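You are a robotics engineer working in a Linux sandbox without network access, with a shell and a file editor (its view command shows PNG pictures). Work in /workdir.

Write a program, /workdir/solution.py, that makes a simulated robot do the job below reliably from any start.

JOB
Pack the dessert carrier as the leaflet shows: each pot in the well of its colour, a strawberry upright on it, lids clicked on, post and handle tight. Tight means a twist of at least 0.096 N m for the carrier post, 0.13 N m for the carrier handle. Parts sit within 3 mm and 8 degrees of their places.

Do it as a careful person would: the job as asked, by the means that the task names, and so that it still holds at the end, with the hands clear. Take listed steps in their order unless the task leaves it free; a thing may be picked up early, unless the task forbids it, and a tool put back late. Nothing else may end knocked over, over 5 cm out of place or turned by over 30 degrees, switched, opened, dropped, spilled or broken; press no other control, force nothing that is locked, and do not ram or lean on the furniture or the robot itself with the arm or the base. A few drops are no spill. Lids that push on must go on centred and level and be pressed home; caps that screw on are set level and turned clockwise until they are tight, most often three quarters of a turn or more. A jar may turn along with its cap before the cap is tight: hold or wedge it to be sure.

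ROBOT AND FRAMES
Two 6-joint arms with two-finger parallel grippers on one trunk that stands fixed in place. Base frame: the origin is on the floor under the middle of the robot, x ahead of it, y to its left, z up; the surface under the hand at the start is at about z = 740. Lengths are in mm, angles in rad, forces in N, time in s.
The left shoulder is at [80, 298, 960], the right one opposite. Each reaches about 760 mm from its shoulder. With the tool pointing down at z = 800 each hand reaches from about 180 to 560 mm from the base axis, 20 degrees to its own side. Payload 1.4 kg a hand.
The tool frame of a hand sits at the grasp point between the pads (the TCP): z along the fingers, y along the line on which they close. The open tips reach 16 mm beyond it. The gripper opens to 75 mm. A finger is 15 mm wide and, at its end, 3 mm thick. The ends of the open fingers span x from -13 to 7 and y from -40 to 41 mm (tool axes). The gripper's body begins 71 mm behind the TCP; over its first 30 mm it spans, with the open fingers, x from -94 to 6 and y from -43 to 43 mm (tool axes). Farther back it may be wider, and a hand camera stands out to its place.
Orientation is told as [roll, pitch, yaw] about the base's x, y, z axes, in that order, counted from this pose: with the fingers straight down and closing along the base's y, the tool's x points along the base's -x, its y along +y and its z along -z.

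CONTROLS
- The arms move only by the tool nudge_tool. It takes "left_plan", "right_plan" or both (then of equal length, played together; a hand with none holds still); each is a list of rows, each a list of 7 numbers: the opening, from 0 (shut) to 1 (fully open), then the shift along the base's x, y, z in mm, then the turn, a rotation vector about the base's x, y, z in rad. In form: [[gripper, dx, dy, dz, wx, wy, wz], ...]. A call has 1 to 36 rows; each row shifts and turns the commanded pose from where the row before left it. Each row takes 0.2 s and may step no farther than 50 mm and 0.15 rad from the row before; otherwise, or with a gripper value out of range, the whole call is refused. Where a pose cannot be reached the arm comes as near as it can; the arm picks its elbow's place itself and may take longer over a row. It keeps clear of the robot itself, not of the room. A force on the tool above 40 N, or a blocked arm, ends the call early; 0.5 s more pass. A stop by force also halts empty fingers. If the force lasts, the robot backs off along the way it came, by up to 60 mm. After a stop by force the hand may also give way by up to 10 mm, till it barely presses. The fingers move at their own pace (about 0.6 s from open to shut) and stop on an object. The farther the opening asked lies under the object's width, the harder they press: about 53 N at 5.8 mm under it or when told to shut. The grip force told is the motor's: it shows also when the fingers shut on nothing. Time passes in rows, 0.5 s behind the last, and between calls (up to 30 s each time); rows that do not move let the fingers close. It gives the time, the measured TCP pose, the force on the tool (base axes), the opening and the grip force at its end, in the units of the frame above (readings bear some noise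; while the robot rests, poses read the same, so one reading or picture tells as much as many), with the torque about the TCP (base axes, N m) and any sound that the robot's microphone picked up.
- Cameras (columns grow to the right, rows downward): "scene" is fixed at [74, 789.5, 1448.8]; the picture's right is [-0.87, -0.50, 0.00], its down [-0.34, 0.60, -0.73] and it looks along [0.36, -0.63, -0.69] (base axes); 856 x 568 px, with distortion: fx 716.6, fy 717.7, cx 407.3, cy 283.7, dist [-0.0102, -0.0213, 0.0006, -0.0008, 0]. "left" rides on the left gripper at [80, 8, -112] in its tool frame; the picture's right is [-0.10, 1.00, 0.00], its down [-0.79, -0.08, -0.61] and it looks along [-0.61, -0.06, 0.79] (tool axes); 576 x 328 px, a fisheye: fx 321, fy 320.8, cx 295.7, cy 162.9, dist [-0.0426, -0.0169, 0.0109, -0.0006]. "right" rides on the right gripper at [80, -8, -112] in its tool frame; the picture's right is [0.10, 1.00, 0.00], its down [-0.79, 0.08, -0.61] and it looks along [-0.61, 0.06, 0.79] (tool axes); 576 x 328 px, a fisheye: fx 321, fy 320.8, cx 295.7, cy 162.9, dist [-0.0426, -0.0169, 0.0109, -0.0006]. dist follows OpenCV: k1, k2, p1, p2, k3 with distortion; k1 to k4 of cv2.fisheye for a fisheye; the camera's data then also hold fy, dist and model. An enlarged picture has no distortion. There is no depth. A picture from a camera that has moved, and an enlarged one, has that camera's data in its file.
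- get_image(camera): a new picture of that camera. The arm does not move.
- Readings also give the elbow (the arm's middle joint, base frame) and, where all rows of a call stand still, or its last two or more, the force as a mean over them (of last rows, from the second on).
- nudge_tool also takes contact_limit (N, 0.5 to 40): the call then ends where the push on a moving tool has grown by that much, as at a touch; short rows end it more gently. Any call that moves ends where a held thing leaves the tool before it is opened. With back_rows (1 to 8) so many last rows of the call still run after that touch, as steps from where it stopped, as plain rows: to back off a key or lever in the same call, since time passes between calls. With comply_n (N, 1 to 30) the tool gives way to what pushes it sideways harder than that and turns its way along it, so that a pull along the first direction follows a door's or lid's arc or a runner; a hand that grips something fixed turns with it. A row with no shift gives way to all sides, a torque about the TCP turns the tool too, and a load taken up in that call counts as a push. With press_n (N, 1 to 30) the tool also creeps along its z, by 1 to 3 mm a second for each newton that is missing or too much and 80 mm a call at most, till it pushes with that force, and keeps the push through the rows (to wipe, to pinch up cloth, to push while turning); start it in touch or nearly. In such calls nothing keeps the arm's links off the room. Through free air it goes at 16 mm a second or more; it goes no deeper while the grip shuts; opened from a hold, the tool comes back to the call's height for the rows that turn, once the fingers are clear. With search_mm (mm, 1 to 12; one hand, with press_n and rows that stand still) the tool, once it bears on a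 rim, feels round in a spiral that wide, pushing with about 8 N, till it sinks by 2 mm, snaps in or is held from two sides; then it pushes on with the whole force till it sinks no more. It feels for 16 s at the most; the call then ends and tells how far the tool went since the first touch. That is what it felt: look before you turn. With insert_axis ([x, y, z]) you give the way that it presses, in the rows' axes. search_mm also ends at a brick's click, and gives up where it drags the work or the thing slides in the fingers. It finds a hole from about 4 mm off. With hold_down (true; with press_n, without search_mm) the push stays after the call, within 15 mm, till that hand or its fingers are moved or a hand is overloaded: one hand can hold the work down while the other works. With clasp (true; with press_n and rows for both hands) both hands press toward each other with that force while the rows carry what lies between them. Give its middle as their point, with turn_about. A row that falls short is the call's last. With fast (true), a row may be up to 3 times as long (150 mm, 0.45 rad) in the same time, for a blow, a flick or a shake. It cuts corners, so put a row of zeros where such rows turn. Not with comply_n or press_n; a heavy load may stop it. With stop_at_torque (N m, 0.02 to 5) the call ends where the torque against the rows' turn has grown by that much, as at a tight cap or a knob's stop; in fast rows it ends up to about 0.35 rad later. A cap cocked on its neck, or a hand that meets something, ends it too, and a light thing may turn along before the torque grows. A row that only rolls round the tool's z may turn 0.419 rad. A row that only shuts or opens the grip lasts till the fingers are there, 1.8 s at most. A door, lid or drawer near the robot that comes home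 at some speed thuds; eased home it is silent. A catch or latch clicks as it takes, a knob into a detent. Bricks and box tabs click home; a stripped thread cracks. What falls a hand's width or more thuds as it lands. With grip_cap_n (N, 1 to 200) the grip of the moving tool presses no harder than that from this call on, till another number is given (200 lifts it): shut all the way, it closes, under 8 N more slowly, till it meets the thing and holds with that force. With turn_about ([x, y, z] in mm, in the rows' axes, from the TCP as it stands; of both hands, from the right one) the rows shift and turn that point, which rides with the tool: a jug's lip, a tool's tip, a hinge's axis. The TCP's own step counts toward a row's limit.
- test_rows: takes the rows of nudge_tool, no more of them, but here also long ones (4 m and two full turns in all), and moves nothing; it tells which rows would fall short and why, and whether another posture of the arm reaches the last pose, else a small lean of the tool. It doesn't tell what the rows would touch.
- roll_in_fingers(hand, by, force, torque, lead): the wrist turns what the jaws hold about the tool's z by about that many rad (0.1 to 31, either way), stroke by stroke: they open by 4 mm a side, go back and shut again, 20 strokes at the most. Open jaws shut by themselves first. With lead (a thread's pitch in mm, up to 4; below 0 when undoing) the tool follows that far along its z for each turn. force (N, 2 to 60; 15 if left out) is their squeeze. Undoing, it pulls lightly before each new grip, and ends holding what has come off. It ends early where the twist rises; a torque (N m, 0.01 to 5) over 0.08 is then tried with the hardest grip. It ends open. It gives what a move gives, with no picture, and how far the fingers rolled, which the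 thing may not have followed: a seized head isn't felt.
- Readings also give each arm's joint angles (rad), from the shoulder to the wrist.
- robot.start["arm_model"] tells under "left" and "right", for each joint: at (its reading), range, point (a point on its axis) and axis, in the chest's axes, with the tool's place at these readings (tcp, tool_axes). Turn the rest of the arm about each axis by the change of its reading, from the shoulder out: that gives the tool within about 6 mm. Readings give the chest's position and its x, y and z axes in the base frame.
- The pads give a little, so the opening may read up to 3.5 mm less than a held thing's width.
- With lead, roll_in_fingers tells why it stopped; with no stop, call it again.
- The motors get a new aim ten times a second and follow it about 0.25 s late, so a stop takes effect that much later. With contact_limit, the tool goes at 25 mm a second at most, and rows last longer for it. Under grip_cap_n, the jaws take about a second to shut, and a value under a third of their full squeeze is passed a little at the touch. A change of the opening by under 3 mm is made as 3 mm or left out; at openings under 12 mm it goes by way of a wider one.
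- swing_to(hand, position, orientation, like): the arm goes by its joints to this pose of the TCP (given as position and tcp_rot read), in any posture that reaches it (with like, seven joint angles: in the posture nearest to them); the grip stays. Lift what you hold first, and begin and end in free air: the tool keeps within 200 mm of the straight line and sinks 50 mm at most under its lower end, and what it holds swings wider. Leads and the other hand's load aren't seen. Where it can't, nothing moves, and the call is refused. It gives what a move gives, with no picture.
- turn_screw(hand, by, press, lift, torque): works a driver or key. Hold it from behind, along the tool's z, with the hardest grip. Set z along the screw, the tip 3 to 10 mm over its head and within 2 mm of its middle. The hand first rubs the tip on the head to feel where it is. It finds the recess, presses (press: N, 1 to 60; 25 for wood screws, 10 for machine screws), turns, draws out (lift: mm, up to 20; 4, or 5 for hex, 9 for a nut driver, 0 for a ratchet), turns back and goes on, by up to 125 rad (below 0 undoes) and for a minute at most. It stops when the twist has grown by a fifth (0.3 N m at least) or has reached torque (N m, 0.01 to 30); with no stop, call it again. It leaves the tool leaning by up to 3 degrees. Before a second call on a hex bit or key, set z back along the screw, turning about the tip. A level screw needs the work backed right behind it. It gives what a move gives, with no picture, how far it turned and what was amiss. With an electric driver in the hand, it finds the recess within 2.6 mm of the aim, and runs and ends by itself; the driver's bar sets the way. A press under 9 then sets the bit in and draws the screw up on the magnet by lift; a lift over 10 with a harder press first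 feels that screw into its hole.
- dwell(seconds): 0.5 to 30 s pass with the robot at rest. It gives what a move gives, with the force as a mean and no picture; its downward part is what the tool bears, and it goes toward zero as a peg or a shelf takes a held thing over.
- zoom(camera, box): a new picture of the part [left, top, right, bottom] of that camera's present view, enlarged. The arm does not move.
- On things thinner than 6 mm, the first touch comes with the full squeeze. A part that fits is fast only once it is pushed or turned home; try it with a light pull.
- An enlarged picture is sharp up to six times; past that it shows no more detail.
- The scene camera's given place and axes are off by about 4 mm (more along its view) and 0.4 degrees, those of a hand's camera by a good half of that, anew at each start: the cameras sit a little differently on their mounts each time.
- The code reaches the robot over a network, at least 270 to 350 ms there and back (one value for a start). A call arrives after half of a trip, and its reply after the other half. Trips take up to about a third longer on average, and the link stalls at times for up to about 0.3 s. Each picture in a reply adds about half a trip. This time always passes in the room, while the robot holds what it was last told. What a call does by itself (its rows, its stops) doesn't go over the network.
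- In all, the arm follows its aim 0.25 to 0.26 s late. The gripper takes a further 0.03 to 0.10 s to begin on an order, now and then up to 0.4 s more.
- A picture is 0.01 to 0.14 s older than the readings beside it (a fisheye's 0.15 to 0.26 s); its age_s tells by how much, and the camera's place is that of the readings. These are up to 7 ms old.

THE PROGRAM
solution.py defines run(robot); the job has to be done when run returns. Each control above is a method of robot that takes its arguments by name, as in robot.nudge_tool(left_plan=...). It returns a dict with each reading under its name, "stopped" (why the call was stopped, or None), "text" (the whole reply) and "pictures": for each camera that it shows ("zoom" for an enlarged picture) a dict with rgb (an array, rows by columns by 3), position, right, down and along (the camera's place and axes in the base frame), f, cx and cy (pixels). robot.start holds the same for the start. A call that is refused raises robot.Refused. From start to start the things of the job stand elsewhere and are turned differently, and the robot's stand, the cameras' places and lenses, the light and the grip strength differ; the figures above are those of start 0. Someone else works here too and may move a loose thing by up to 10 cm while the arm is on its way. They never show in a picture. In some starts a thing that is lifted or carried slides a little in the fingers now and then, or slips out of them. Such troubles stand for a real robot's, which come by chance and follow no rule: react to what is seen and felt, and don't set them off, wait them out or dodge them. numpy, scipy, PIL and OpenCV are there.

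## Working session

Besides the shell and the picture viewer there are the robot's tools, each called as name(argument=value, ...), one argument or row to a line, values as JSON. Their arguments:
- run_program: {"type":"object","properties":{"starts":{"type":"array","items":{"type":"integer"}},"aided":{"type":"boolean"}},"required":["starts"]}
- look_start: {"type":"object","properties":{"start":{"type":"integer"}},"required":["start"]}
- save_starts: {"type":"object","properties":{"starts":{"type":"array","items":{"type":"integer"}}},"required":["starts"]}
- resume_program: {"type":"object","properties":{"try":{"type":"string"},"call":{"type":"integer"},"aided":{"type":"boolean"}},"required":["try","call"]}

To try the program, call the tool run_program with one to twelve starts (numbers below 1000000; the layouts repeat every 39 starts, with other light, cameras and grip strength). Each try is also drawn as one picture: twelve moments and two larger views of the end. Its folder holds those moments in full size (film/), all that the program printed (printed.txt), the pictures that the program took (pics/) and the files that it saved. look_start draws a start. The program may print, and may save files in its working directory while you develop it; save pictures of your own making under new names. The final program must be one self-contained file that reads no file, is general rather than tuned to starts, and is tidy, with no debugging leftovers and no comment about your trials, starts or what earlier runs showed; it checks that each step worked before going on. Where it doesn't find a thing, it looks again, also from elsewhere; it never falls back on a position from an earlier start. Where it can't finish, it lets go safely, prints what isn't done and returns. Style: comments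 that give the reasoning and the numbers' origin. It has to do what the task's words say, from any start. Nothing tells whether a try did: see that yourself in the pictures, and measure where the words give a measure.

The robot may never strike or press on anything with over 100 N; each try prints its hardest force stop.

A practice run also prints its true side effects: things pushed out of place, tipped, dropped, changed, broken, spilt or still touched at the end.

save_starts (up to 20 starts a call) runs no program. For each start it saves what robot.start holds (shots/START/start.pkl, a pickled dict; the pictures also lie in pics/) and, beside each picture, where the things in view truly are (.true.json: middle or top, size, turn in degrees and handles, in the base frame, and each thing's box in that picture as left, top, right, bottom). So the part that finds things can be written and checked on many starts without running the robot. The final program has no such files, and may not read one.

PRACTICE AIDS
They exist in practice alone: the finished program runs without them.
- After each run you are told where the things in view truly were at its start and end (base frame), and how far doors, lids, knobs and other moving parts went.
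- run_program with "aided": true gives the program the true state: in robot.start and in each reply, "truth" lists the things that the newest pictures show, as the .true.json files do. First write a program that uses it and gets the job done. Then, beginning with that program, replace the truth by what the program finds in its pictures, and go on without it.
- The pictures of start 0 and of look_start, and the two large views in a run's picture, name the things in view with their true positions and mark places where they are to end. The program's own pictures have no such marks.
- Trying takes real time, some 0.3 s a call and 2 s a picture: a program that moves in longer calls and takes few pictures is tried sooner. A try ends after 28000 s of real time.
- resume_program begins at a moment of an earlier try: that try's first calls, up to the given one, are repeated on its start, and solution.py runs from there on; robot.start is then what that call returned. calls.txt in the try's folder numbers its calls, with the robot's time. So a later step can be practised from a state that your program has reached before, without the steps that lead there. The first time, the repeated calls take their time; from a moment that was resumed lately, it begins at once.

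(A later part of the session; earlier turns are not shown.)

```bash
cd /workdir && cat src/a_geom.py src/c_arm.py
```

```text
import functools
import itertools
from typing import NamedTuple

import cv2
import numpy as np
from scipy.ndimage import gaussian_filter1d, map_coordinates
from scipy.optimize import least_squares
from scipy.spatial.transform import Rotation

TABLE = 740.0
UP = np.array([0.0, 0.0, 1.0])
DOWN_AXES = np.diag([-1.0, 1.0, -1.0])  # tool axes at roll = pitch = yaw = 0


# ------------------------------------------------------------------ geometry

def rot(vector):
    return cv2.Rodrigues(np.asarray(vector, float))[0]


def rotvec(matrix):
    return Rotation.from_matrix(matrix).as_rotvec()


def pose(position=(0, 0, 0), axes=None):
    out = np.eye(4)
    out[:3, 3] = position
    if axes is not None:
        out[:3, :3] = axes
    return out


def inv(frame):
    return pose(-frame[:3, :3].T @ frame[:3, 3], frame[:3, :3].T)


def apply(frame, points):
    return np.asarray(points, float) @ frame[:3, :3].T + frame[:3, 3]


def nudged(frame, step):
    """The frame shifted by step[:3] and turned by step[3:] about its own origin, in outer axes."""
    return pose(frame[:3, 3] + step[:3], rot(step[3:]) @ frame[:3, :3])


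def shifted(frame, shift):
    return pose(frame[:3, 3] + shift, frame[:3, :3])


def gap(frame, origin):
    """The step that takes origin to frame."""
    return np.r_[frame[:3, 3] - origin[:3, 3], rotvec(frame[:3, :3] @ origin[:3, :3].T)]


def upright(x, y, z=TABLE, yaw=0.0):
    return pose((x, y, z), rot(yaw * UP))


def yaw_of(frame):
    return np.arctan2(frame[1, 0], frame[0, 0])


def hand_axes(yaw, lean=0.0):
    """Tool axes: yaw about the vertical; lean > 0 points the fingers away from the camera."""
    return rot(yaw * UP) @ rot([0, -lean, 0]) @ DOWN_AXES


def wrap(angle, period=2 * np.pi):
    return (angle + period / 2) % period - period / 2


def norm(vector):
    return np.linalg.norm(vector, axis=-1)


def heading(angle):
    return np.array([np.cos(angle), np.sin(angle), 0.0])


# ---------------------------------------------------------------------- arms

# Link lengths as robot.start["arm_model"] gives them, with all joints at zero.
SHOULDER_OUT, UPPER_ARM, FOREARM, ELBOW_KINK, WRIST = 20.0, 264.0, 252.24, 0.2402, 74.0
TCP_FROM_WRIST = np.array([44.0, 0.0, 166.3])
JOINTS = [0, 1, 3, 4, 5, 6]  # of the seven readings; the third is fixed
YAW, SHOULDER, ELBOW, PITCH, SWING, ROLL = range(6)
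STIFFNESS = np.array([80.0, 80.0, 80.0, 10.0, 10.0, 10.0])  # N m/rad, from the sag under a known load
OPEN = 75.0

# The true hand is not where it is read. Its error is modelled by joint offsets, joint sag per N m
# and a shift and tilt of the arm's foot; these are their expected sizes.
ERROR_SPREAD = np.array([0.04] * 6 + [0.004, 0.004, 0.012, 0.012] + [3.0] * 3 + [0.012] * 3)

# Friction leaves a joint behind its command by (1, load, way, way * |load|) times these, in rad.
LAG_GUESS = 1e-3 * np.array([[0, 0, 6, 0], [0, 0, 10, 1.6], [2, 0, 11, 0], [0, 0, 10, 0], [0, 0, 10, 0], [0, 0, 9, 0]])
LAG_SPREAD = 1e-3 * np.array([[1, 1, 2, 1], [4, 0.6, 4, 0.5], [4, 0.6, 4, 0.5], [3, 3, 4, 3], [3, 3, 4, 3], [2, 1, 4, 1]])


class Trouble(Exception):
    """A step did not work."""


def turns(axis, angles):
    return Rotation.from_rotvec(np.outer(np.ravel(angles), np.eye(3)[axis])).as_matrix().reshape(*np.shape(angles), 3, 3)


def finger(width, side):
    """The corners of a finger's tip, middle and root sections (x from, x to, thickness, z), from its silhouette."""
    sections = ((-4.6, 6.9, 2.9, 15.7), (-26, 6.5, 7.8, -10.5), (-46, 7, 22, -45), (-62, 7, 26, -50), (-66, 7, 26, -66))
    return np.array([[(x, side * (width / 2 + y), z) for x in (back, front) for y in (0.15, thick)]
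                     for back, front, thick, z in sections])


def hand_screens(width):
    """What the hand hides from its own camera."""
    pieces = [Body(np.vstack(finger(width, side)[k:k + n]), ("black", "grey"), count=40)
              for side in (1, -1) for k, n in ((0, 2), (1, 2), (2, 3))]
    return pieces + [Body(rounded_box((51, 56, 20), 1, (-42, 0, -81)), None)]


class Arm:
    """One arm: its kinematics, its calibration and moves that make up for joint friction."""

    def __init__(self, robot, name):
        self.robot, self.name, self.side = robot, name, 1 if name == "right" else -1
        model = robot.start["arm_model"][name]
        self.limits = np.array(model["range"])[JOINTS] + [0.04, -0.04]
        self.limits[ELBOW, 0] = 0.55  # short of the straight arm, where small steps need great joint moves
        self.root = np.array([*model["point"][0][:2], robot.start["chest position"][2]])
        self.errors, self.sightings = np.zeros(len(ERROR_SPREAD)), []
        self.lags, self.lag_model = [[] for _ in JOINTS], LAG_GUESS.copy()
        self.snapped = False
        self.read(robot.start)
        self.command, self.way, self.bias = self.q.copy(), np.zeros(6), np.zeros(6)
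        self.aimed = self.forward(self.q)  # the robot's commanded pose
        self.opening, self.table, self.held, self.parked = min(self.width, OPEN), None, None, False
        self.mount = inv(self.forward(self.q)) @ camera_pose(robot.start["pictures"][name])

    # -- kinematics

    def forward(self, q):
        """The tool's pose for joint angles, as the robot reckons it."""
        q = np.moveaxis(np.asarray(q, float), -1, 0)
        upper, fore, pitch = q[1], q[1] + q[2] - ELBOW_KINK, q[1] + q[2] + q[3]
        out = SHOULDER_OUT + UPPER_ARM * np.sin(upper) + FOREARM * np.sin(fore) + WRIST * np.sin(pitch)
        up = UPPER_ARM * np.cos(upper) + FOREARM * np.cos(fore) + WRIST * np.cos(pitch)
        yaw = self.side * q[0]
        frame = np.zeros((*np.shape(out), 4, 4))
        frame[..., :3, :3] = (turns(2, yaw) @ turns(1, pitch) @ turns(0, self.side * (q[4] - np.pi / 2))
                              @ turns(2, self.side * q[5]))
        wrist = self.root + np.stack([out * np.cos(yaw), out * np.sin(yaw), up], -1)
        frame[..., :3, 3], frame[..., 3, 3] = wrist + frame[..., :3, :3] @ TCP_FROM_WRIST, 1
        return frame

    def wrist_angles(self, yaw, axes):
        local = turns(2, -yaw) @ axes
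        return (np.arctan2(-local[..., 0, 2], -local[..., 2, 2]) + np.pi,
                np.pi / 2 - self.side * np.arcsin(local[..., 1, 2].clip(-1, 1)),
                self.side * np.arctan2(local[..., 1, 0], local[..., 1, 1]))

    def backward(self, frame):
        x, y, z = np.moveaxis(frame[..., :3, 3] - frame[..., :3, :3] @ TCP_FROM_WRIST - self.root, -1, 0)
        yaw = np.arctan2(y, x)
        pitch, swing, roll = self.wrist_angles(yaw, frame[..., :3, :3])
        out, up = np.hypot(x, y) - SHOULDER_OUT - WRIST * np.sin(pitch), z - WRIST * np.cos(pitch)
        bend = np.arccos(np.clip((out ** 2 + up ** 2 - UPPER_ARM ** 2 - FOREARM ** 2) / (2 * UPPER_ARM * FOREARM), -1, 1))
        upper = np.arctan2(out, up) - np.arctan2(FOREARM * np.sin(bend), UPPER_ARM + FOREARM * np.cos(bend))
        return np.stack([self.side * yaw, upper, bend + ELBOW_KINK, pitch - upper - bend - ELBOW_KINK, swing, roll], -1)

    @staticmethod
    def loads(q):
        """Rough gravity torques (N m) on the joints, for links of about a kilogram each."""
        q = np.moveaxis(np.asarray(q, float), -1, 0)
        pitch = q[1] + q[2] + q[3]
        hand = np.sin(pitch) * (1.0 + 0.6 * np.sin(q[4]))
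        elbow = 5.2 * np.sin(q[1] + q[2] - ELBOW_KINK) + hand
        return np.stack([0 * hand, 8.5 * np.sin(q[1]) + elbow, elbow, hand, 0.6 * np.cos(pitch) * np.cos(q[4]), 0 * hand], -1)

    def bends(self, q, errors):
        return errors[:6] + self.loads(q) * np.r_[0, errors[6:10], 0]

    def foot(self, errors):
        return nudged(pose(self.root), errors[10:]) @ pose(-self.root)

    def tool(self, q=None, errors=None):
        """Where the tool truly is."""
        q, errors = self.q if q is None else q, self.errors if errors is None else errors
        return self.foot(errors) @ self.forward(q + self.bends(q, errors))

    def solve(self, frame):
        """The joint readings at which the tool truly is at frame."""
        true = self.backward(inv(self.foot(self.errors)) @ frame)
        return true - self.bends(true - self.bends(true, self.errors), self.errors)

    def room(self, q):
        """How far the joints are from their limits; negative where a pose is out of reach."""
        return np.minimum(q - self.limits[:, 0], self.limits[:, 1] - q).min(-1)

    def slopes(self, q, point=(0, 0, 0), model=None):
        """Shift of a point of the tool, and the tool's turn, per rad of each joint."""
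        frames = (model or self.tool)(q + 1e-5 * np.vstack([np.zeros(6), np.eye(6)])) @ pose(point)
        return np.stack([gap(frame, frames[0]) for frame in frames[1:]], 1) / 1e-5

    # -- readings and rows

    def read(self, reply):
        """Blend the joint readings (good to 0.8 mrad) with the tool's (0.2 mm, 0.5 mrad)."""
        q = np.array(reply[self.name + "_joint angles"])[JOINTS]
        frame = pose(reply[self.name + "_position"],
                     Rotation.from_euler("xyz", reply[self.name + "_tcp_rot"]).as_matrix() @ DOWN_AXES)
        weight = np.array([4e-3] * 3 + [1.6] * 3)
        slopes = self.slopes(q, model=self.forward) * weight[:, None]
        self.q = q + np.linalg.solve(slopes.T @ slopes + np.eye(6), slopes.T @ (gap(frame, self.forward(q)) * weight))
        self.width, self.squeeze = reply[self.name + "_width"], reply[self.name + "_gripper_force"]
        self.force = np.array(reply.get(self.name + "_mean force", reply[self.name + "_force"]))
        self.torque = np.array(reply[self.name + "_torque"])
        self.reply, self.snapped = reply, self.snapped or "snap" in str(reply.get("heard"))

    def send(self, commands, still=2, **options):
        """Command a series of joint angles, one to a row; False if the robot stopped early."""
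        # Rows are steps, so a pose that the robot can't take would leave all the later ones astray.
        path = np.vstack([self.command, commands])
        if self.room(path).min() < min(self.room(self.command), 0) - 0.1 or abs(np.diff(path, axis=0)).max() > 0.8:
            raise Trouble(f"the {self.name} arm can't go that way")
        rows = []
        for frame in self.forward(commands):
            step = gap(frame, self.aimed)
            for parts in range(int(max(norm(step[:3]) / 49.5, norm(step[3:]) / 0.149)) + 1, 0, -1):
                # The robot rounds each shift to 0.1 mm, which adds up over many rows unless the rest is carried on.
                step = gap(frame, self.aimed) / parts
                rows.append(np.r_[step[:3].round(1), step[3:].round(4)])
                self.aimed = nudged(self.aimed, rows[-1])
        rows = [[self.opening / OPEN, *map(float, row)] for row in rows + [np.zeros(6)] * still]
        for first in range(0, len(rows), 36):
            self.read(self.robot.nudge_tool(**{self.name + "_plan": rows[first:first + 36]}, **options))
            if self.reply["stopped"] or "short by" in self.reply["text"]:
                self.resync()
                return False
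        self.command = np.array(commands[-1])
        return True

    def resync(self):
        """After a stop the robot's commanded pose is unknown: give it a known one, where the arm is."""
        reply = self.reply
        self.command, self.way, self.bias = self.q.copy(), np.zeros(6), np.zeros(6)
        frame = self.aimed = self.forward(self.q)
        angles = Rotation.from_matrix(frame[:3, :3] @ DOWN_AXES).as_euler("xyz")
        try:
            self.read(self.robot.swing_to(hand=self.name, position=frame[:3, 3].tolist(), orientation=angles.tolist(),
                                          like=list(reply[self.name + "_joint angles"])))
        except self.robot.Refused:
            pass
        self.reply = reply

    # -- friction

    def lag_terms(self, q, way):
        load = self.loads(q)
        return np.stack([np.ones(6), load, way, way * abs(load)], -1)

    def lag(self, q, way):
        return (self.lag_terms(q, way) * self.lag_model).sum(1)

    def learn_lag(self, moved):
        """Refit the friction of the joints that have just slid to rest in free air."""
        terms = self.lag_terms(self.q, self.way)
        for k in np.flatnonzero(moved):
            lag = self.command[k] - self.q[k]
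            if abs(lag - terms[k] @ self.lag_model[k]) < 0.025:
                self.lags[k] = self.lags[k][-40:] + [np.r_[terms[k] * LAG_SPREAD[k], lag - terms[k] @ LAG_GUESS[k]]]
                data = np.array(self.lags[k]) / 0.003
                change = np.linalg.solve(data[:, :4].T @ data[:, :4] + np.eye(4), data[:, :4].T @ data[:, 4])
                self.lag_model[k] = LAG_GUESS[k] + change * LAG_SPREAD[k]

    def follow(self, path, free=True, extra=0.0, **options):
        """Go through joint angles, each joint's command leading it by its friction, plus `extra`."""
        commands, reached, slid, bias = [], self.q.copy(), np.zeros(6), self.bias
        for q, more in zip(path, np.broadcast_to(extra, np.shape(path))):
            moves = abs(q - reached) > 5e-4
            way = np.where(moves, np.sign(q - reached), self.way)
            slid = np.where(way == self.way, slid, 0) + abs(q - reached) * moves
            # A joint that goes on the way it came keeps, for a while, the lag that it was seen to have.
            bias = np.where(way == self.way, bias, 0) * np.exp(-abs(q - reached) / 0.3)
            self.way, reached = way, np.where(moves, q, reached)
            # A joint that is to stay is commanded to the middle of its friction, where it sticks best.
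            commands.append(reached + self.lag(reached, way * (slid > 0)) + bias * (slid > 0) + more)
        before = self.q
        done = self.send(np.array(commands), **options)
        self.bias = bias * done
        if done and free:
            self.learn_lag(slid > 0.012)
            seen = (self.command - self.q - self.lag(self.q, self.way)).clip(-0.02, 0.02)
            # Half of a slid joint's lag beyond the model is chance; that of a stuck joint is all real.
            stuck = abs(self.q - before) < 0.0015
            self.bias = np.where(slid > 0, np.where(stuck, np.where(seen * self.way > 0, seen, bias), (seen + bias) / 2), bias)
        return done

    def glide(self, *legs, speed=46.0, **options):
        """Follow lines of joint angles at up to `speed` mm a row, easing in and out of each."""
        steps = [self.q]
        for leg in legs:
            path = np.vstack([steps[-1], leg])
            frames = self.forward(path)
            turn = Rotation.from_matrix(frames[1:, :3, :3] @ frames[:-1, :3, :3].transpose(0, 2, 1)).magnitude()
            rows = np.r_[0, np.cumsum(np.maximum(norm(np.diff(frames[:, :3, 3], axis=0)) / speed, turn / 0.135) + 1e-9)]
            count = np.arange(int(rows[-1]) + 3 if rows[-1] > 0.01 else 1)
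            marks = np.cumsum(np.minimum(np.minimum((count + 1) / 2, (len(count) - count) ** 1.5 / 6), 1))
            steps += list(np.stack([np.interp(marks * rows[-1] / marks[-1], rows, angle) for angle in path.T], 1))
        return self.follow(np.array(steps[1:]), **options)

    # -- moves

    def line(self, start, end):
        """Joint angles along a straight line between two poses of the tool."""
        step = gap(end, start)
        shares = np.linspace(0, 1, int(max(norm(step[:3]) / 8, norm(step[3:]) / 0.05)) + 2)[1:]
        return self.solve(np.array([nudged(start, share * step) for share in shares]))

    def sweep(self, start, end):
        """Joint angles from one posture to another, with the hand kept level in between."""
        shares = np.linspace(0, 1, int(abs(end - start).max() / 0.04) + 2)[1:, None]
        path = start + shares * (end - start)
        axes = self.forward(path)[:, :3, :3]
        up = np.einsum("nij,nj->ni", axes, (1 - shares) * self.forward(start)[2, :3] + shares * axes[-1, 2])
        axes = Rotation.from_rotvec(np.cross(up / norm(up)[:, None], UP)).as_matrix() @ axes
        pitch, swing, roll = self.wrist_angles(self.side * path[:, YAW], axes)
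        path[:, PITCH:] = np.c_[pitch - path[:, SHOULDER] - path[:, ELBOW], swing, roll]
        return path.clip(*(self.limits + [-0.03, 0.03]).T)

    def above(self, frame, height):
        """The pose raised to a height, and drawn in or pushed out until it is within reach."""
        if height <= frame[2, 3]:
            return frame
        out = (frame[:3, 3] - self.root) * [1, 1, 0]
        shifts = [UP * (height - frame[2, 3]) * rise + out / norm(out) * reach
                  for rise in (1, 0.7, 0.4) for reach in sorted(range(-160, 100, 10), key=abs)]
        frames = np.array([shifted(frame, shift) for shift in shifts] + [frame])
        return frames[np.argmax(np.r_[self.room(self.solve(frames))[:-1] > 0, True])]

    def nearest(self, target, point=(0, 0, 0), tilt=0.02, height=0.3):
        """Joint angles that bring a point of the tool to its place at the target pose, moving few joints.

        The wrist's joints stop more exactly than the great ones, so they do the work as long as the
        tool's attitude stays within `tilt` and the point's height within `height`.
        """
        goal, weight = target @ pose(point), np.array([1, 1, 0.3 / height, 5, 5, 5])
        for joints in ([PITCH, SWING], [PITCH, SWING, ROLL], [SHOULDER, PITCH, SWING], [SHOULDER, PITCH, SWING, ROLL],
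                       [YAW, SHOULDER, PITCH, SWING, ROLL], [SHOULDER, ELBOW, PITCH, SWING, ROLL]):
            q = self.q.copy()
            for _ in range(3):
                miss = gap(goal, self.tool(q) @ pose(point))
                q[joints] += np.linalg.lstsq(self.slopes(q, point)[:, joints] * weight[:, None], miss * weight, rcond=None)[0]
            miss = gap(goal, self.tool(q) @ pose(point))
            if (norm(miss[:2]) < 0.3 and abs(miss[2]) < height and norm(miss[3:5]) < tilt and abs(miss[5]) < 0.04
                    and self.room(q) > -0.03):
                return q
        return self.solve(target)

    def settle(self, target, point=(0, 0, 0), within=0.8, tilt=0.02, height=2.5, tries=4):
        """Correct the pose until the point is within so many mm of its place; gives the remaining miss."""
        for left in range(tries, -1, -1):
            miss = gap(target @ pose(point), self.tool() @ pose(point))
            if left == 0 or (norm(miss[:2]) < within and abs(miss[2]) < height + 0.5 and norm(miss[3:5]) < 1.3 * tilt
                             and abs(miss[5]) < 0.06):
                return miss
            self.glide([self.nearest(target, point, tilt, height)], speed=8)

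    def dipped(self, point, height):
        """The joint angles at which the shoulder alone has brought a point of the tool to a height."""
        q = self.q.copy()
        for _ in range(3):
            q[SHOULDER] += (height - apply(self.tool(q), point)[2]) / self.slopes(q, point)[2, SHOULDER]
        return q

    def aim(self, point, goal, within):
        """Steer with the wrist until the shoulder alone will bring a point of the tool down onto a goal.

        Every joint that slides stops a millimetre or so off, so the last move is left to a single one.
        """
        for left in range(6, -1, -1):
            low = self.dipped(point, goal[2])
            miss, slopes = (goal - apply(self.tool(low), point))[:2], self.slopes(low, point)
            say("aim", miss)  # DEV
            if norm(miss) < within * (1.5 if left < 3 else 1) or not left:
                return
            wrist = slopes[:, [PITCH, SWING]]
            step = np.linalg.solve((wrist - np.outer(slopes[:, SHOULDER], wrist[2] / slopes[2, SHOULDER]))[:2], miss)
            q = self.q.copy()
            q[[PITCH, SWING]] += step * (abs(step) > 0.35 * abs(step).max())
            self.follow([q])

    def dip(self, point, height, force=0.0):
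        """Bring a point of the tool to a height with the shoulder alone, or press with a force short of it."""
        q = self.dipped(point, height)
        path = np.linspace(self.q, q, 4)[1:]
        return self.follow(path, not force, np.outer([0, 0.5, 1], self.push(q, force, point)))

    def sunk(self, point, goal):
        """Joint angles that take a point of the tool down to a goal; the wrist steers, so no great joint turns back."""
        q = self.q.copy()
        for _ in range(3):
            miss, slopes = goal - apply(self.tool(q), point), self.slopes(q, point)
            q += np.linalg.solve(slopes, [0, 0, miss[2], 0, 0, 0]) * [0, 1, 1, 1, 0, 0]
            q[[PITCH, SWING]] += np.linalg.solve(slopes[:2, [PITCH, SWING]], miss[:2])
        return q

    def push(self, q, force, point):
        """What to add to a command so that a point of the tool presses down with a force."""
        return -self.slopes(q, point)[2] / 1000 * force / STIFFNESS

    def grip(self, opening, force=200.0):
        """Move the fingers, pressing with no more than `force`."""
        self.opening = float(np.clip(opening, 0, OPEN))
        self.send([self.command], still=0, grip_cap_n=force)
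        for _ in range(6):
            before = self.width
            if abs(self.width - self.opening) < 2:
                break
            self.send([self.command], still=0)
            if abs(self.width - before) < 0.5 and self.squeeze > 0.3 * min(force, 10):
                break

    def rest(self):
        """Take the friction's lead out of the command, so that nothing pulls on what the hand touches."""
        return self.follow([self.q], free=False, still=0)

    # -- the camera

    def look(self):
        picture = self.robot.get_image(camera=self.name)["pictures"][self.name]
        view = View(picture, self.tool() @ self.mount)
        view.arm, view.q, view.opening = self, self.q.copy(), self.width
        self.mask(view)
        self.table = view.classify(self.table).table
        return view

    def mask(self, view):
        view.hidden[:] = 0
        for body in hand_screens(view.opening):
            outline = view.pixels(apply(inv(self.mount), body.outline(self.mount[:3, 3])[0]))
            cv2.fillPoly(view.hidden, [np.rint(outline).astype(np.int32)], 1)
        view.hidden = cv2.dilate(view.hidden, np.ones((7, 7), np.uint8))

    def calibrate_mount(self, views):
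        """Find where the camera sits on the hand from the outline of the open fingers."""
        screens = hand_screens(OPEN)
        edges, rest = [screens[k] for k in (0, 1, 3, 4)], Body(rounded_box((60, 80, 25), 1, (-50, 0, -67)), None)
        for view in views:
            view.hidden[:] = 0
        fit = Fit(lambda x: [(view, inv(nudged(self.mount, x)), edges, edges + [rest]) for view in views],
                  np.zeros(6), [2.5] * 3 + [0.003] * 3, (12, 6, 3, 2))
        if fit.support > 0.5:
            self.mount = nudged(self.mount, fit.x)
        for view in views:
            self.mask(view)


def camera_pose(picture):
    return pose(picture["position"],
                Rotation.from_matrix(np.array([picture["right"], picture["down"], picture["along"]]).T).as_matrix())
```

```bash
cd /workdir && cat src/d_things.py src/e_world.py
```

```text
# -------------------------------------------------------------------- things

GRID_STEP = 4.0
GRID = np.stack(np.meshgrid(np.arange(100, 920, GRID_STEP), np.arange(-800, 800, GRID_STEP), indexing="ij"), -1)


@functools.lru_cache(20)
def grid_pixels(view, camera, height):
    eye = np.frombuffer(camera).reshape(4, 4)[:3, 3]
    uv = view.project(np.dstack([GRID, np.full(GRID.shape[:2], TABLE + height)])).astype(np.float32)
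    near = norm(GRID - eye[:2]) < 1.9 * (eye[2] - TABLE - height)  # not at a grazing angle
    return uv, (view.visible(uv) & near).astype(np.float32)


def ground(view, names, height):
    """The share of some colours over the grid, taken to lie at a height above the table, and where it is in view."""
    uv, seen = grid_pixels(view, view.frame.tobytes(), height)
    return view.share(names, uv) * seen, seen


def largest_patch(mask):
    _, labels, stats, _ = cv2.connectedComponentsWithStats(mask.astype(np.uint8))
    return mask & (labels == 1 + np.argmax(np.r_[stats[1:, cv2.CC_STAT_AREA], 0]))


def average(image, kernel):
    return cv2.filter2D(image, -1, kernel, borderType=cv2.BORDER_CONSTANT)


def around(reach):
    steps = np.arange(-int(reach / GRID_STEP), int(reach / GRID_STEP) + 1) * GRID_STEP
    return np.stack(np.meshgrid(steps, steps, indexing="ij"), -1)


def ring(inner, outer):
    return lambda at: (norm(at) >= inner) & (norm(at) <= outer)


def patch(half_x, half_y, x=0, y=0):
    return lambda at: (abs(at - (x, y)) <= (half_x, half_y)).all(-1)


def border(half_x, half_y, width):
    return lambda at: patch(half_x + width, half_y + width)(at) & ~patch(half_x, half_y)(at)


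class Kind:
    """A kind of thing. Its frame is in the middle of its underside, z up as it stands when packed.

    bodies give its outline and solids what it hides. marks are (height, region, colours, weight):
    the weighted shares of colours in regions of level planes add up to about 1 where it stands.
    """

    def __init__(self, name, number, radius, height, bodies, marks, solids=None, period=None, rests=np.eye(4), stacked=False):
        self.name, self.number, self.radius, self.height = name, number, radius, height
        self.bodies, self.marks, self.period, self.rests, self.kernels = bodies, marks, period, rests, None
        self.solids = solids or [Body(lathe([(radius, 0), (radius, height)]))]
        self.own_screens = bodies if stacked else []

    def spot(self, view, least=0.5):
        """The places in a view that match the marks, best first."""
        cells = np.argwhere(ground(view, self.marks[0][2], self.marks[0][0])[0] > 0.5)
        if len(cells) < 5:
            return []
        area = around(1.45 * self.radius + 28)
        crop = tuple(slice(max(low - len(area), 0), high + len(area)) for low, high in zip(cells.min(0), cells.max(0)))
        maps = [[one[crop] for one in ground(view, names, height)] for height, _, names, _ in self.marks]
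        yaws = np.linspace(0, self.period, int(self.period * self.radius / 12), endpoint=False) if self.period else [0.0]
        if self.kernels is None:
            self.kernels = np.array([[region(area @ rot(yaw * UP)[:2, :2]) for _, region, _, _ in self.marks]
                                     for yaw in yaws], np.float32)
            self.kernels /= self.kernels.sum((2, 3), keepdims=True)
        # A first, rough score over all yaws at once picks the places worth a closer look.
        rough, grid, found = self.score(maps, self.kernels.mean(0)), GRID[crop], []
        for _ in range(self.number + 1):
            cell = np.array(np.unravel_index(rough.argmax(), rough.shape))
            if rough[tuple(cell)] < (0.1 if self.period else least):
                break
            rough[norm(grid - grid[tuple(cell)]) < max(1.5 * self.radius, 30)] = 0
            slack = int(self.radius / 3 / GRID_STEP) if self.period else 0
            window, near = (tuple(slice(max(c - reach, 0), c + reach + 1) for c in cell)
                            for reach in (len(area) // 2 + slack, slack))
            scores, part = np.zeros((len(yaws), *rough.shape), np.float32), [(a[window], b[window]) for a, b in maps]
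            for score, kernels in zip(scores, self.kernels):
                score[window] = self.score(part, kernels)
            scores = scores[(slice(None), *near)]
            k, row, column = np.unravel_index(scores.argmax(), scores.shape)
            if scores.max() > least:
                found.append((float(scores.max()), upright(*grid[near][row, column], yaw=yaws[k]) @ self.rests))
        return sorted(found, key=lambda one: -one[0])

    def score(self, maps, kernels):
        return sum(mark[3] * average(share, kernel) / np.maximum(average(seen, kernel), 0.6)
                   for (share, seen), mark, kernel in zip(maps, self.marks, kernels))


# Sizes in mm, measured in close pictures.
PLATE_HALF, PLATE_TOP, RING_TOP, STUD_TOP = 95.0, 16.0, 28.3, 28.0
WELLS = np.array([(47.35, 47.35, PLATE_TOP), (-47.35, 47.35, PLATE_TOP), (-47.35, -47.35, PLATE_TOP), (47.35, -47.35, PLATE_TOP)])
FLUFF_TOP, POST_SHOULDER, BOARD_TOP, MAT_TOP, PEG_OFFSET = 51.5, 93.0, 8.0, 6.0, 75.0
STEM, BAR_MIDDLE = 26.5, 35.2

RING_COLOURS = FLAVOURS + ("floor",)
WOOD, METAL, GLOOM = ("wood", "yellow"), ("white", "grey", "black", "brown"), ("black", "grey")
RINGS = [Body(lathe([(32.95, 0), (32.95, 11.7), (32.35, 12.3)], well), RING_COLOURS, ("white",), 48) for well in WELLS]
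HOLES = [Hole(lathe([(27.8, 0), (27.8, 9.4), (30.8, 12.3)], well), ("white",), RING_COLOURS, 36) for well in WELLS]
PLATE = Body(rounded_box((PLATE_HALF, PLATE_HALF, 8), 3.4, (0, 0, 8)), ("white",), ("table",), 80)


def on_rings(at):
    return abs(norm(abs(at) - WELLS[0, :2]) - 30) < 5


BASE = Kind("base", 1, 95, RING_TOP, [PLATE] + RINGS + HOLES,
            [(20, on_rings, RING_COLOURS, 0.7), (20, lambda at: patch(92, 92)(at) & ~on_rings(at), ("white",), 0.6),
             (20, lambda at: patch(92, 92)(at) & ~on_rings(at), RING_COLOURS + ("table", "wood"), -0.6),
             (20, border(100, 100, 10), ("white",), -0.3)], [PLATE] + RINGS, np.pi / 2)
POTS = {colour: Kind(colour + " pot", 1, 27, 60, [Body(lathe([(24.9, FLUFF_TOP)]), (colour,), faint=True)],
                     [(50, ring(0, 23), (colour,), 0.85), (28, ring(0, 20), (colour,), 0.3),
                      (50, ring(29, 40), (colour,), -0.5), (0, ring(50, 55), (colour,), -0.7)])
        for colour in FLAVOURS}
PACK = Kind("cool pack", 1, 27, 68,
            [Body(lathe([(24, 0), (27.1, 3), (27.1, 65.2), (24, 68.3)]), ("blue",), count=70),
             Hole(lathe([(9.7, 68.3)]), None, ("blue",), 24, faint=True)],
            [(66, ring(12, 25), ("blue",), 0.6), (4, ring(0, 24), ("blue",), 0.5), (66, ring(30, 40), ("blue",), -0.4)])
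BERRY = Kind("strawberry", 4, 14, 30,
             [Body(lathe([(6, 0), (12, 4.5), (13.6, 10.5), (12.3, 17.6), (7.9, 24.5), (2, 30)]), ("red",), count=40)],
             [(14, ring(0, 11), ("red",), 1.0), (14, ring(22, 32), ("red", "pink", "white"), -1.0)])
LID = Kind("lid", 4, 30.5, 38,
           [Body(lathe([(30.6, 0), (30.6, 10.3), (29.9, 11.3)]), ("white", "grey"), faint=True),
            Hole(lathe([(23.9, 9.8), (23.9, 11.3)]), None, ("white",), 36)],
           [(11, ring(24, 30), ("white",), 1.2), (11, ring(0, 18), ("white",), -0.6), (11, ring(35, 42), ("white",), -0.6)],
           [Body(lathe([(30.5, 0), (30.5, 11)])), Body(lathe([(25, 11), (24, 30), (12, 38)]))])
DISC = Kind("keeper disc", 1, 82, 18,
            [Body(lathe([(82.4, 0), (82.4, 3.5)]), WOOD, count=90), Body(lathe([(16, 17.5)]), WOOD, count=30, faint=True),
             Hole(lathe([(4.3, 17.5)]), None, WOOD, 12, faint=True)],
            [(4, ring(50, 80), WOOD, 1.0), (4, ring(86, 104), WOOD, -1.5)],
            [Body(lathe([(82, 0), (82, 4)])), Body(lathe([(16, 4), (16, 18)]))])
POST = Kind("post", 1, 9, 121,
            [Body(lathe([(3.7, 100), (3.7, 120), (3, 121)]), METAL, count=30, faint=True),
             Body(lathe([(7.6, 0), (9, 1.5), (9, 91.5), (7.6, POST_SHOULDER)]), count=60)],
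            [(8, ring(10, 22), ("green",), 0.55), (124, ring(0, 4), METAL, 0.25), (113, ring(0, 4), METAL, 0.25),
             (101, ring(0, 8), METAL, 0.35), (116, ring(17, 22), METAL, -0.5)],
            [Body(lathe([(9, 0), (9, POST_SHOULDER)])), Body(lathe([(4, POST_SHOULDER), (4, 121)]))],
            rests=pose((0, 0, BOARD_TOP)), stacked=True)
HANDLE_BODIES = [Body(rounded_box((36.3, 10.1, 8.8), 6, (0, 0, BAR_MIDDLE)), GLOOM),
                 Body(lathe([(10.9, 0), (10.9, STEM)]), GLOOM, count=36)]
HANDLE = Kind("handle", 1, 36, 44, HANDLE_BODIES,
              [(40, patch(33, 7), GLOOM, 1.0), (40, border(42, 26, 10), GLOOM, -0.7)], HANDLE_BODIES, np.pi, stacked=True)
# A lying handle's frame is under the middle of its bar; its thicker stem tips it by 3 degrees.
HANDLE_LYING = pose((0, -35, 11), rot([-np.radians(93), 0, 0]))
LAID_BODIES = [Body(apply(HANDLE_LYING, body.points), GLOOM, count=body.count) for body in HANDLE_BODIES]
LAID_HANDLE = Kind("handle", 1, 36, 22, LAID_BODIES,
                   [(11, patch(33, 7, 0, 10), GLOOM, 0.7), (11, patch(8, 10, 0, -12), GLOOM, 0.4),
                    (11, border(44, 30, 10), GLOOM, -0.9),
                    (11, lambda at: patch(9, 9, 28, -18)(at) | patch(9, 9, -28, -18)(at), GLOOM, -0.3)],
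                   LAID_BODIES, 2 * np.pi, pose((0, 11, 0)), stacked=True)
KINDS = [POST, PACK, *POTS.values(), BERRY, LID, DISC, LAID_HANDLE]

# What makes a sighting: the least score of the marks, and share and number of outline points found.
PROOF = {**dict.fromkeys(KINDS, (0.6, 0.45, 14)), **dict.fromkeys(POTS.values(), (0.72, 0.6, 20)),
         POST: (0.9, 0.52, 24), HANDLE: (0.6, 0.6, 30), LAID_HANDLE: (0.6, 0.65, 30)}


def placed(bodies, frame):
    return [Body(apply(frame, body.points)) for body in bodies]


def locate(view, kind, frame, spread, reaches=(8, 4, 2.5, 2), screens=()):
    """Fit a thing's outline to a view, from a guess of its pose; screens are bodies, in the room, that may hide it.

    spread tells how far off the guess may be: sideways and in height (mm), in tilt and in yaw (rad).
    """
    screens, to_camera = placed(screens, inv(frame)) + kind.own_screens, inv(view.frame)
    sideways, height, tilt, yaw = spread
    fit = Fit(lambda x: [(view, to_camera @ nudged(frame, x), kind.bodies, screens)], np.zeros(6),
              [sideways, sideways, height, tilt, tilt, yaw if kind.period else 1e-6], reaches)
    fit.frame = nudged(frame, fit.x)
    return fit


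def proven(kind, fit):
    return fit.support > PROOF[kind][1] and fit.count >= PROOF[kind][2]
# --------------------------------------------------------------- calibration

def calibrate(arms, base):
    """Fit both arms' error models to all the sightings of the base and of known places; gives the base's pose."""
    size = len(ERROR_SPREAD)
    data = [[np.array(column) for column in zip(*arm.sightings)] for arm in arms]

    def residuals(x):
        out = [x[:-3]]
        for k, arm in enumerate(arms):
            if arm.sightings:
                q, in_camera, whiten, known = data[k]
                place = np.where(np.isnan(known), upright(*x[-3:-1], yaw=x[-1]), known)
                seen = arm.tool(q, x[k * size:(k + 1) * size] * ERROR_SPREAD) @ arm.mount @ in_camera
                miss = np.c_[(seen - place)[:, :3, 3], rotvec(seen[:, :3, :3] @ place[:, :3, :3].transpose(0, 2, 1))]
                out.append(np.einsum("nij,nj->ni", whiten, miss).ravel())
        return np.concatenate(out)

    first = np.r_[np.ravel([arm.errors / ERROR_SPREAD for arm in arms]), base[:2, 3], yaw_of(base)]
    x = least_squares(residuals, first, loss="soft_l1", f_scale=2.0, x_scale="jac", max_nfev=15).x
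    for k, arm in enumerate(arms):
        arm.errors = x[k * size:(k + 1) * size] * ERROR_SPREAD
    return upright(*x[-3:-1], yaw=x[-1])


def note_sighting(view, frame, cover, known=np.full((4, 4), np.nan)):
    """Keep a sighting of the base, or of a known place; joint play adds about 0.8 mm and 3 mrad to the fit's doubt."""
    whiten = np.linalg.inv(np.linalg.cholesky(cover + np.diag([0.8, 0.8, 0.6, 0.003, 0.003, 0.003]) ** 2))
    view.arm.sightings.append((view.q, inv(view.frame) @ frame, whiten, known))


# ----------------------------------------------------------------- obstacles

# The slab on which the arms stand overhangs the table; its size is measured in pictures.
SLAB_FRONT, SLAB_END = 160.0, 430.0
SLAB = Body(rounded_box((120, SLAB_END, 30), 0.5, (SLAB_FRONT - 120, 0, 830)), GLOOM, ("table", "floor", "brown", "pink"), 400)


def column(body):
    """An upright prism, with a rounded rectangle for its ground plan, that holds the body."""
    flat = body.points[:, :2].astype(np.float32)
    centre, size, degrees = cv2.minAreaRect(flat)
    spare = size[0] * size[1] - cv2.contourArea(cv2.convexHull(flat))
    corner = min(np.sqrt(max(spare, 0) / (4 - np.pi)), min(size) / 2)
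    return np.array(centre), rot(np.radians(degrees) * UP)[:2, :2], np.array(size) / 2 - corner, corner, body.points[:, 2].max()


def beside(points, column):
    """How far points (x, y) lie outside a column's ground plan."""
    centre, axes, half, corner, _ = column
    local = abs((points - centre) @ axes) - half
    return norm(np.maximum(local, 0)) + np.minimum(local.max(-1), 0) - corner


def box_points(low, high, step):
    grid = np.stack(np.meshgrid(*(np.linspace(a, b, int((b - a) / step) + 2) for a, b in zip(low, high))), -1).reshape(-1, 3)
    return grid[((grid == low) | (grid == high)).any(1)]


def hand_points(opening):
    """Points on the fingers, the gripper's body and motor, and the camera with its bracket, as pictures show them."""
    fingers = np.array([a + share * (b - a) for side in (1, -1) for a, b in itertools.pairwise(finger(opening, side))
                        for share in np.linspace(0, 1, int((a[0, 2] - b[0, 2]) / 9) + 1, endpoint=False)])
    root = box_points((-95, opening / 2, -66), (-76, opening / 2 + 26, -50), 30)
    camera = apply(pose((88, 0, -122), rot([0, np.pi / 4, 0])), box_points((-12, -13, -12), (12, 13, 12), 20))
    return np.vstack([fingers.reshape(-1, 3), (fingers[:, :2] + fingers[:, 2:]).reshape(-1, 3) / 2, root, root * [1, -1, 1],
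                      box_points((-94, -43, -101), (7, 43, -66), 18), box_points((-74, -30, -200), (-14, 30, -125), 40),
                      box_points((8, -13, -128), (72, 13, -117), 27), camera])


WRIST_MOTOR = box_points((-146, -33, -203), (-84, 33, -133), 34)  # juts out, and does not roll with the tool


# ----------------------------------------------------------------- the world

FARTHEST = 730.0  # from an arm's foot: nothing that lies further off can be a part of the job


class Thing:
    """A thing on the table, as far as the pictures bear it out, or in a hand, or packed."""

    def __init__(self, kind, frame, doubt):
        self.kind, self.frame, self.doubt, self.trust = kind, frame, doubt, 0.0
        self.view, self.latest = None, frame  # the last view of it, and its pose by that view alone
        self.hold = None  # its pose in the tool's frame, while it is held
        self.seat = None  # its pose in the base's frame, once it is packed
        self.turned = 0.0  # how far it has been screwed on

    def solids(self):
        return placed(self.kind.solids, self.frame)

    def middle(self):
        return apply(self.frame, UP * self.kind.height / 2)


class World:
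    """Where everything is."""

    def __init__(self, robot):
        self.robot, self.arms = robot, [Arm(robot, name) for name in ("left", "right")]
        self.base, self.kinds = None, list(KINDS)
        self.sighted, self.packed = [], []
        self.bare, self.green = np.zeros((2, *GRID.shape[:2]), np.float32)  # where table and board have been seen
        self.votes = np.zeros((len(WELLS), len(FLAVOURS)))  # for each well's colour
        self.scenery = np.full(GRID.shape[:2], np.inf)  # how far off the leaflet and the like are

    def wanted(self, kind):
        """How many things of a kind should be lying on the table."""
        taken = self.packed + [arm.held for arm in self.arms if arm.held]
        taken += [thing for thing in self.sighted if thing.kind is HANDLE and kind is LAID_HANDLE]
        return kind.number - sum(thing.kind.name == kind.name for thing in taken)

    def loose(self, *kinds):
        """The best attested things on the table."""
        return [thing for kind in kinds or self.kinds for thing in
                sorted((one for one in self.sighted if one.kind is kind), key=lambda one: -one.trust)[:max(self.wanted(kind), 0)]]

    def solids(self, without=()):
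        things = self.loose() + self.packed + ([self.base] if self.base else [])
        return [body for thing in things if thing not in without for body in thing.solids()]

    def columns(self, without=()):
        feet = [Body(lathe([(50, -100), (50, 40)], arm.root)) for arm in self.arms]
        return [column(body) for body in self.solids(without) + self.board() + placed([SLAB], pose((3, 0, 0))) + feet]

    def clearance(self, arm, q, points, columns, enough=30.0):
        """For each posture of an arm: how near its wrist and some points of its tool come to anything."""
        parts = ((arm.tool(q), points), (arm.tool(q * (np.arange(6) != ROLL)), WRIST_MOTOR))
        points = np.concatenate([one @ np.swapaxes(at[..., :3, :3], -1, -2) + at[..., None, :3, 3] for at, one in parts], -2)
        x, y, z = np.moveaxis(points, -1, 0)
        cell = np.moveaxis(((points[..., :2] - GRID[0, 0]) / GRID_STEP).astype(int).clip(0, np.array(GRID.shape[:2]) - 1), -1, 0)
        least = np.minimum(3 * (z - TABLE), enough)  # flat tops are known better than the places of things
        least = np.minimum(least, np.maximum(self.scenery[tuple(cell)], z - TABLE - 300))
        for one in columns:
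            reach = abs(one[1]) @ one[2] + one[3] + enough
            near = (z < one[4] + enough) & (abs(x - one[0][0]) < reach[0]) & (abs(y - one[0][1]) < reach[1])
            if near.any():
                side, over = beside(points[near, :2], one), (z[near] - one[4]) * (3 if one[4] < TABLE + 10 else 1)
                least[near] = np.minimum(least[near], np.where(np.minimum(side, over) > 0, np.hypot(side, over), np.maximum(side, over)))
        return least.min(-1)

    def screens(self, view, point, reach, without=()):
        """The solids that may hide something within reach of a point."""
        eye, found = view.frame[:3, 3], []
        held = view.arm.held
        solids = self.solids(without) + ([] if held in (None, *without) else placed(held.kind.solids, view.arm.tool(view.q) @ held.hold))
        for body in solids:
            middle = body.points.mean(0)
            share = (middle - eye) @ (point - eye) / norm(point - eye) ** 2
            if 0 < share < 1 and norm(eye + share * (point - eye) - middle) < reach + norm(body.points - middle).max():
                found.append(body)
        return found + [SLAB] * bool(eye[0] < SLAB_FRONT)

    def sight(self, view, thing, spread, screens=()):
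        """Fit a thing to a view, from where it is thought to be."""
        screens = [*screens, *self.screens(view, thing.middle(), thing.kind.radius, [thing, self.base])]
        return locate(view, thing.kind, thing.frame, spread, screens=screens)

    def forget(self, thing):
        self.sighted = [one for one in self.sighted if one is not thing]

    def move_base(self, frame):
        self.base.frame = frame
        for thing in self.packed:
            thing.frame = frame @ thing.seat

    def note_wells(self, view, base):
        """Count the colours on the wells' rings while they are empty; older views fade, as the base may turn."""
        if not any(thing.kind in POTS.values() for thing in self.packed):
            uv = view.project(apply(base, [lathe([(31.5, 12)], well) for well in WELLS]))
            self.votes = 0.7 * self.votes + np.transpose([(view.share((name,), uv) * view.visible(uv)).sum(1) for name in FLAVOURS])

    def well(self, colour):
        """The well of a colour, by the order of the four that the pictures bear out best."""
        order = max(itertools.permutations(range(len(WELLS))), key=lambda order: self.votes[order, range(len(WELLS))].sum())
        return WELLS[order[FLAVOURS.index(colour)]]

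    def note_bare(self, view):
        self.bare = np.maximum(self.bare, ground(view, ("table",), 0)[0])
        self.green = np.maximum(self.green, ground(view, ("green",), BOARD_TOP)[0])

    def note_lifted(self, thing):
        """Where a thing stood on the table itself, the table is bare."""
        if thing.frame[2, 3] < TABLE + 3:
            self.bare[beside(GRID, column(thing.solids()[0])) < 9] = 1

    def board(self):
        """The green board that the post comes on, and its two pegs; nothing if it has not been seen."""
        cells = GRID[largest_patch(cv2.erode(self.green, np.ones((3, 3))) > 0.5)]
        if len(cells) < 250:
            return []
        centre, axes, half = column(Body(np.c_[cells, cells[:, 0]]))[:3]
        along = axes[:, half.argmax()]
        frame = upright(*centre, yaw=np.arctan2(along[1], along[0]))
        return placed([Body(rounded_box((100, 35, 4), 1, (0, 0, 4)))]
                      + [Body(lathe([(5, 8), (5, 22)], (x, 0, 0))) for x in (-PEG_OFFSET, PEG_OFFSET)], frame)

    def table_top(self):
        """The bare table on the grid, without stray patches of its colour."""
        _, labels, stats, _ = cv2.connectedComponentsWithStats((self.bare > 0.5).astype(np.uint8))
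        return (labels > 0) & (stats[labels, cv2.CC_STAT_AREA] > 0.1 * (labels > 0).sum())

    def map_scenery(self):
        """Great patches at the back where no table shows are the leaflet and the like: note how far away they are."""
        top = self.table_top()
        unknown = ~top & np.maximum.accumulate(top)
        for one in self.columns():
            unknown &= beside(GRID, one) > 25
        great = cv2.morphologyEx(unknown.astype(np.uint8), cv2.MORPH_OPEN, ring(0, 60)(around(60)).astype(np.uint8))
        self.scenery = cv2.distanceTransform(1 - great, cv2.DIST_L2, 5) * GRID_STEP

    def observe(self, view):
        """Bring the map of loose things up to date with a view."""
        self.note_bare(view)
        eye, plate = view.frame[:3, 3], column(self.base.solids()[0])
        table = GRID[self.table_top()].astype(np.float32)
        for kind in filter(self.wanted, self.kinds):
            for score, frame in kind.spot(view, PROOF[kind][0]):
                if (not within(table, frame[None, :2, 3])[0] or (kind in POTS.values() and beside(frame[:2, 3], plate) < 10)
                        or min(norm(frame[:2, 3] - arm.root[:2]) for arm in self.arms) > FARTHEST):
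                    continue
                known = [one for one in self.sighted if one.kind is kind and norm(one.frame[:2, 3] - frame[:2, 3]) < 26 + 0.3 * kind.radius]
                frame = self.supported(view, kind, frame)
                screens = self.screens(view, apply(frame, UP * kind.height / 2), kind.radius, known)
                fit = locate(view, kind, frame, (6, 1.5, 0.005, 0.1), (6, 4, 2.5), screens)
                if proven(kind, fit):
                    ray = fit.frame[:3, 3] - eye
                    doubt = 0.01 * norm(ray) ** 2 / abs(ray[2]) * np.sqrt(sum(body.count for body in kind.bodies) / fit.count)
                    self.merge(known[0] if known else None, Thing(kind, fit.frame, doubt), view)
            for thing in [one for one in self.sighted if one.kind is kind and one.view is not view]:
                middle = thing.middle()
                rim = middle + lathe([(kind.radius + 10, 0)])[::9]
                if (norm(middle - eye) < 480 and view.visible(view.project(rim)).all()
                        and not any(body.covers(eye, rim).any() for body in self.screens(view, middle, kind.radius, [thing]))):
                    thing.trust -= 1.5
                    if thing.trust <= 0:
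                        self.forget(thing)

    def merge(self, known, seen, view):
        if known is None:
            known = seen
            self.sighted.append(seen)
        else:
            turn, period = yaw_of(seen.frame) - yaw_of(known.frame), seen.kind.period
            seen.frame = seen.frame @ upright(0, 0, 0, (wrap(turn, period) if period else 0) - turn)
            step = gap(seen.frame, known.frame)
            # The nearer picture counts for much more, since its errors are not independent of the others'.
            share = known.doubt ** 4 / (known.doubt ** 4 + seen.doubt ** 4)
            known.frame, known.doubt = nudged(known.frame, share * step), min(known.doubt, seen.doubt)
        known.trust, known.view, known.latest = min(known.trust + 1, 2.5), view, seen.frame

    def supported(self, view, kind, frame):
        """A spotted thing's pose, drawn up the line of sight if it turns out to rest on the slate or the board."""
        ray = view.frame[:3, 3] - frame[:3, 3]
        if kind is BERRY:
            higher = shifted(frame, ray * MAT_TOP / ray[2])
            uv = view.project(higher[:3, 3] + lathe([(18, 0)]))
            dark, table = (view.share(names, uv).mean() for names in (GLOOM, ("table",)))
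            return higher if dark > table else frame
        if kind is LAID_HANDLE:
            higher = shifted(frame, ray * BOARD_TOP / ray[2])
            weight = apply(higher, (0, -7, 0))[:2]
            return higher if any(beside(weight, column(body)) < 3 for body in self.board()) else frame
        return frame
```

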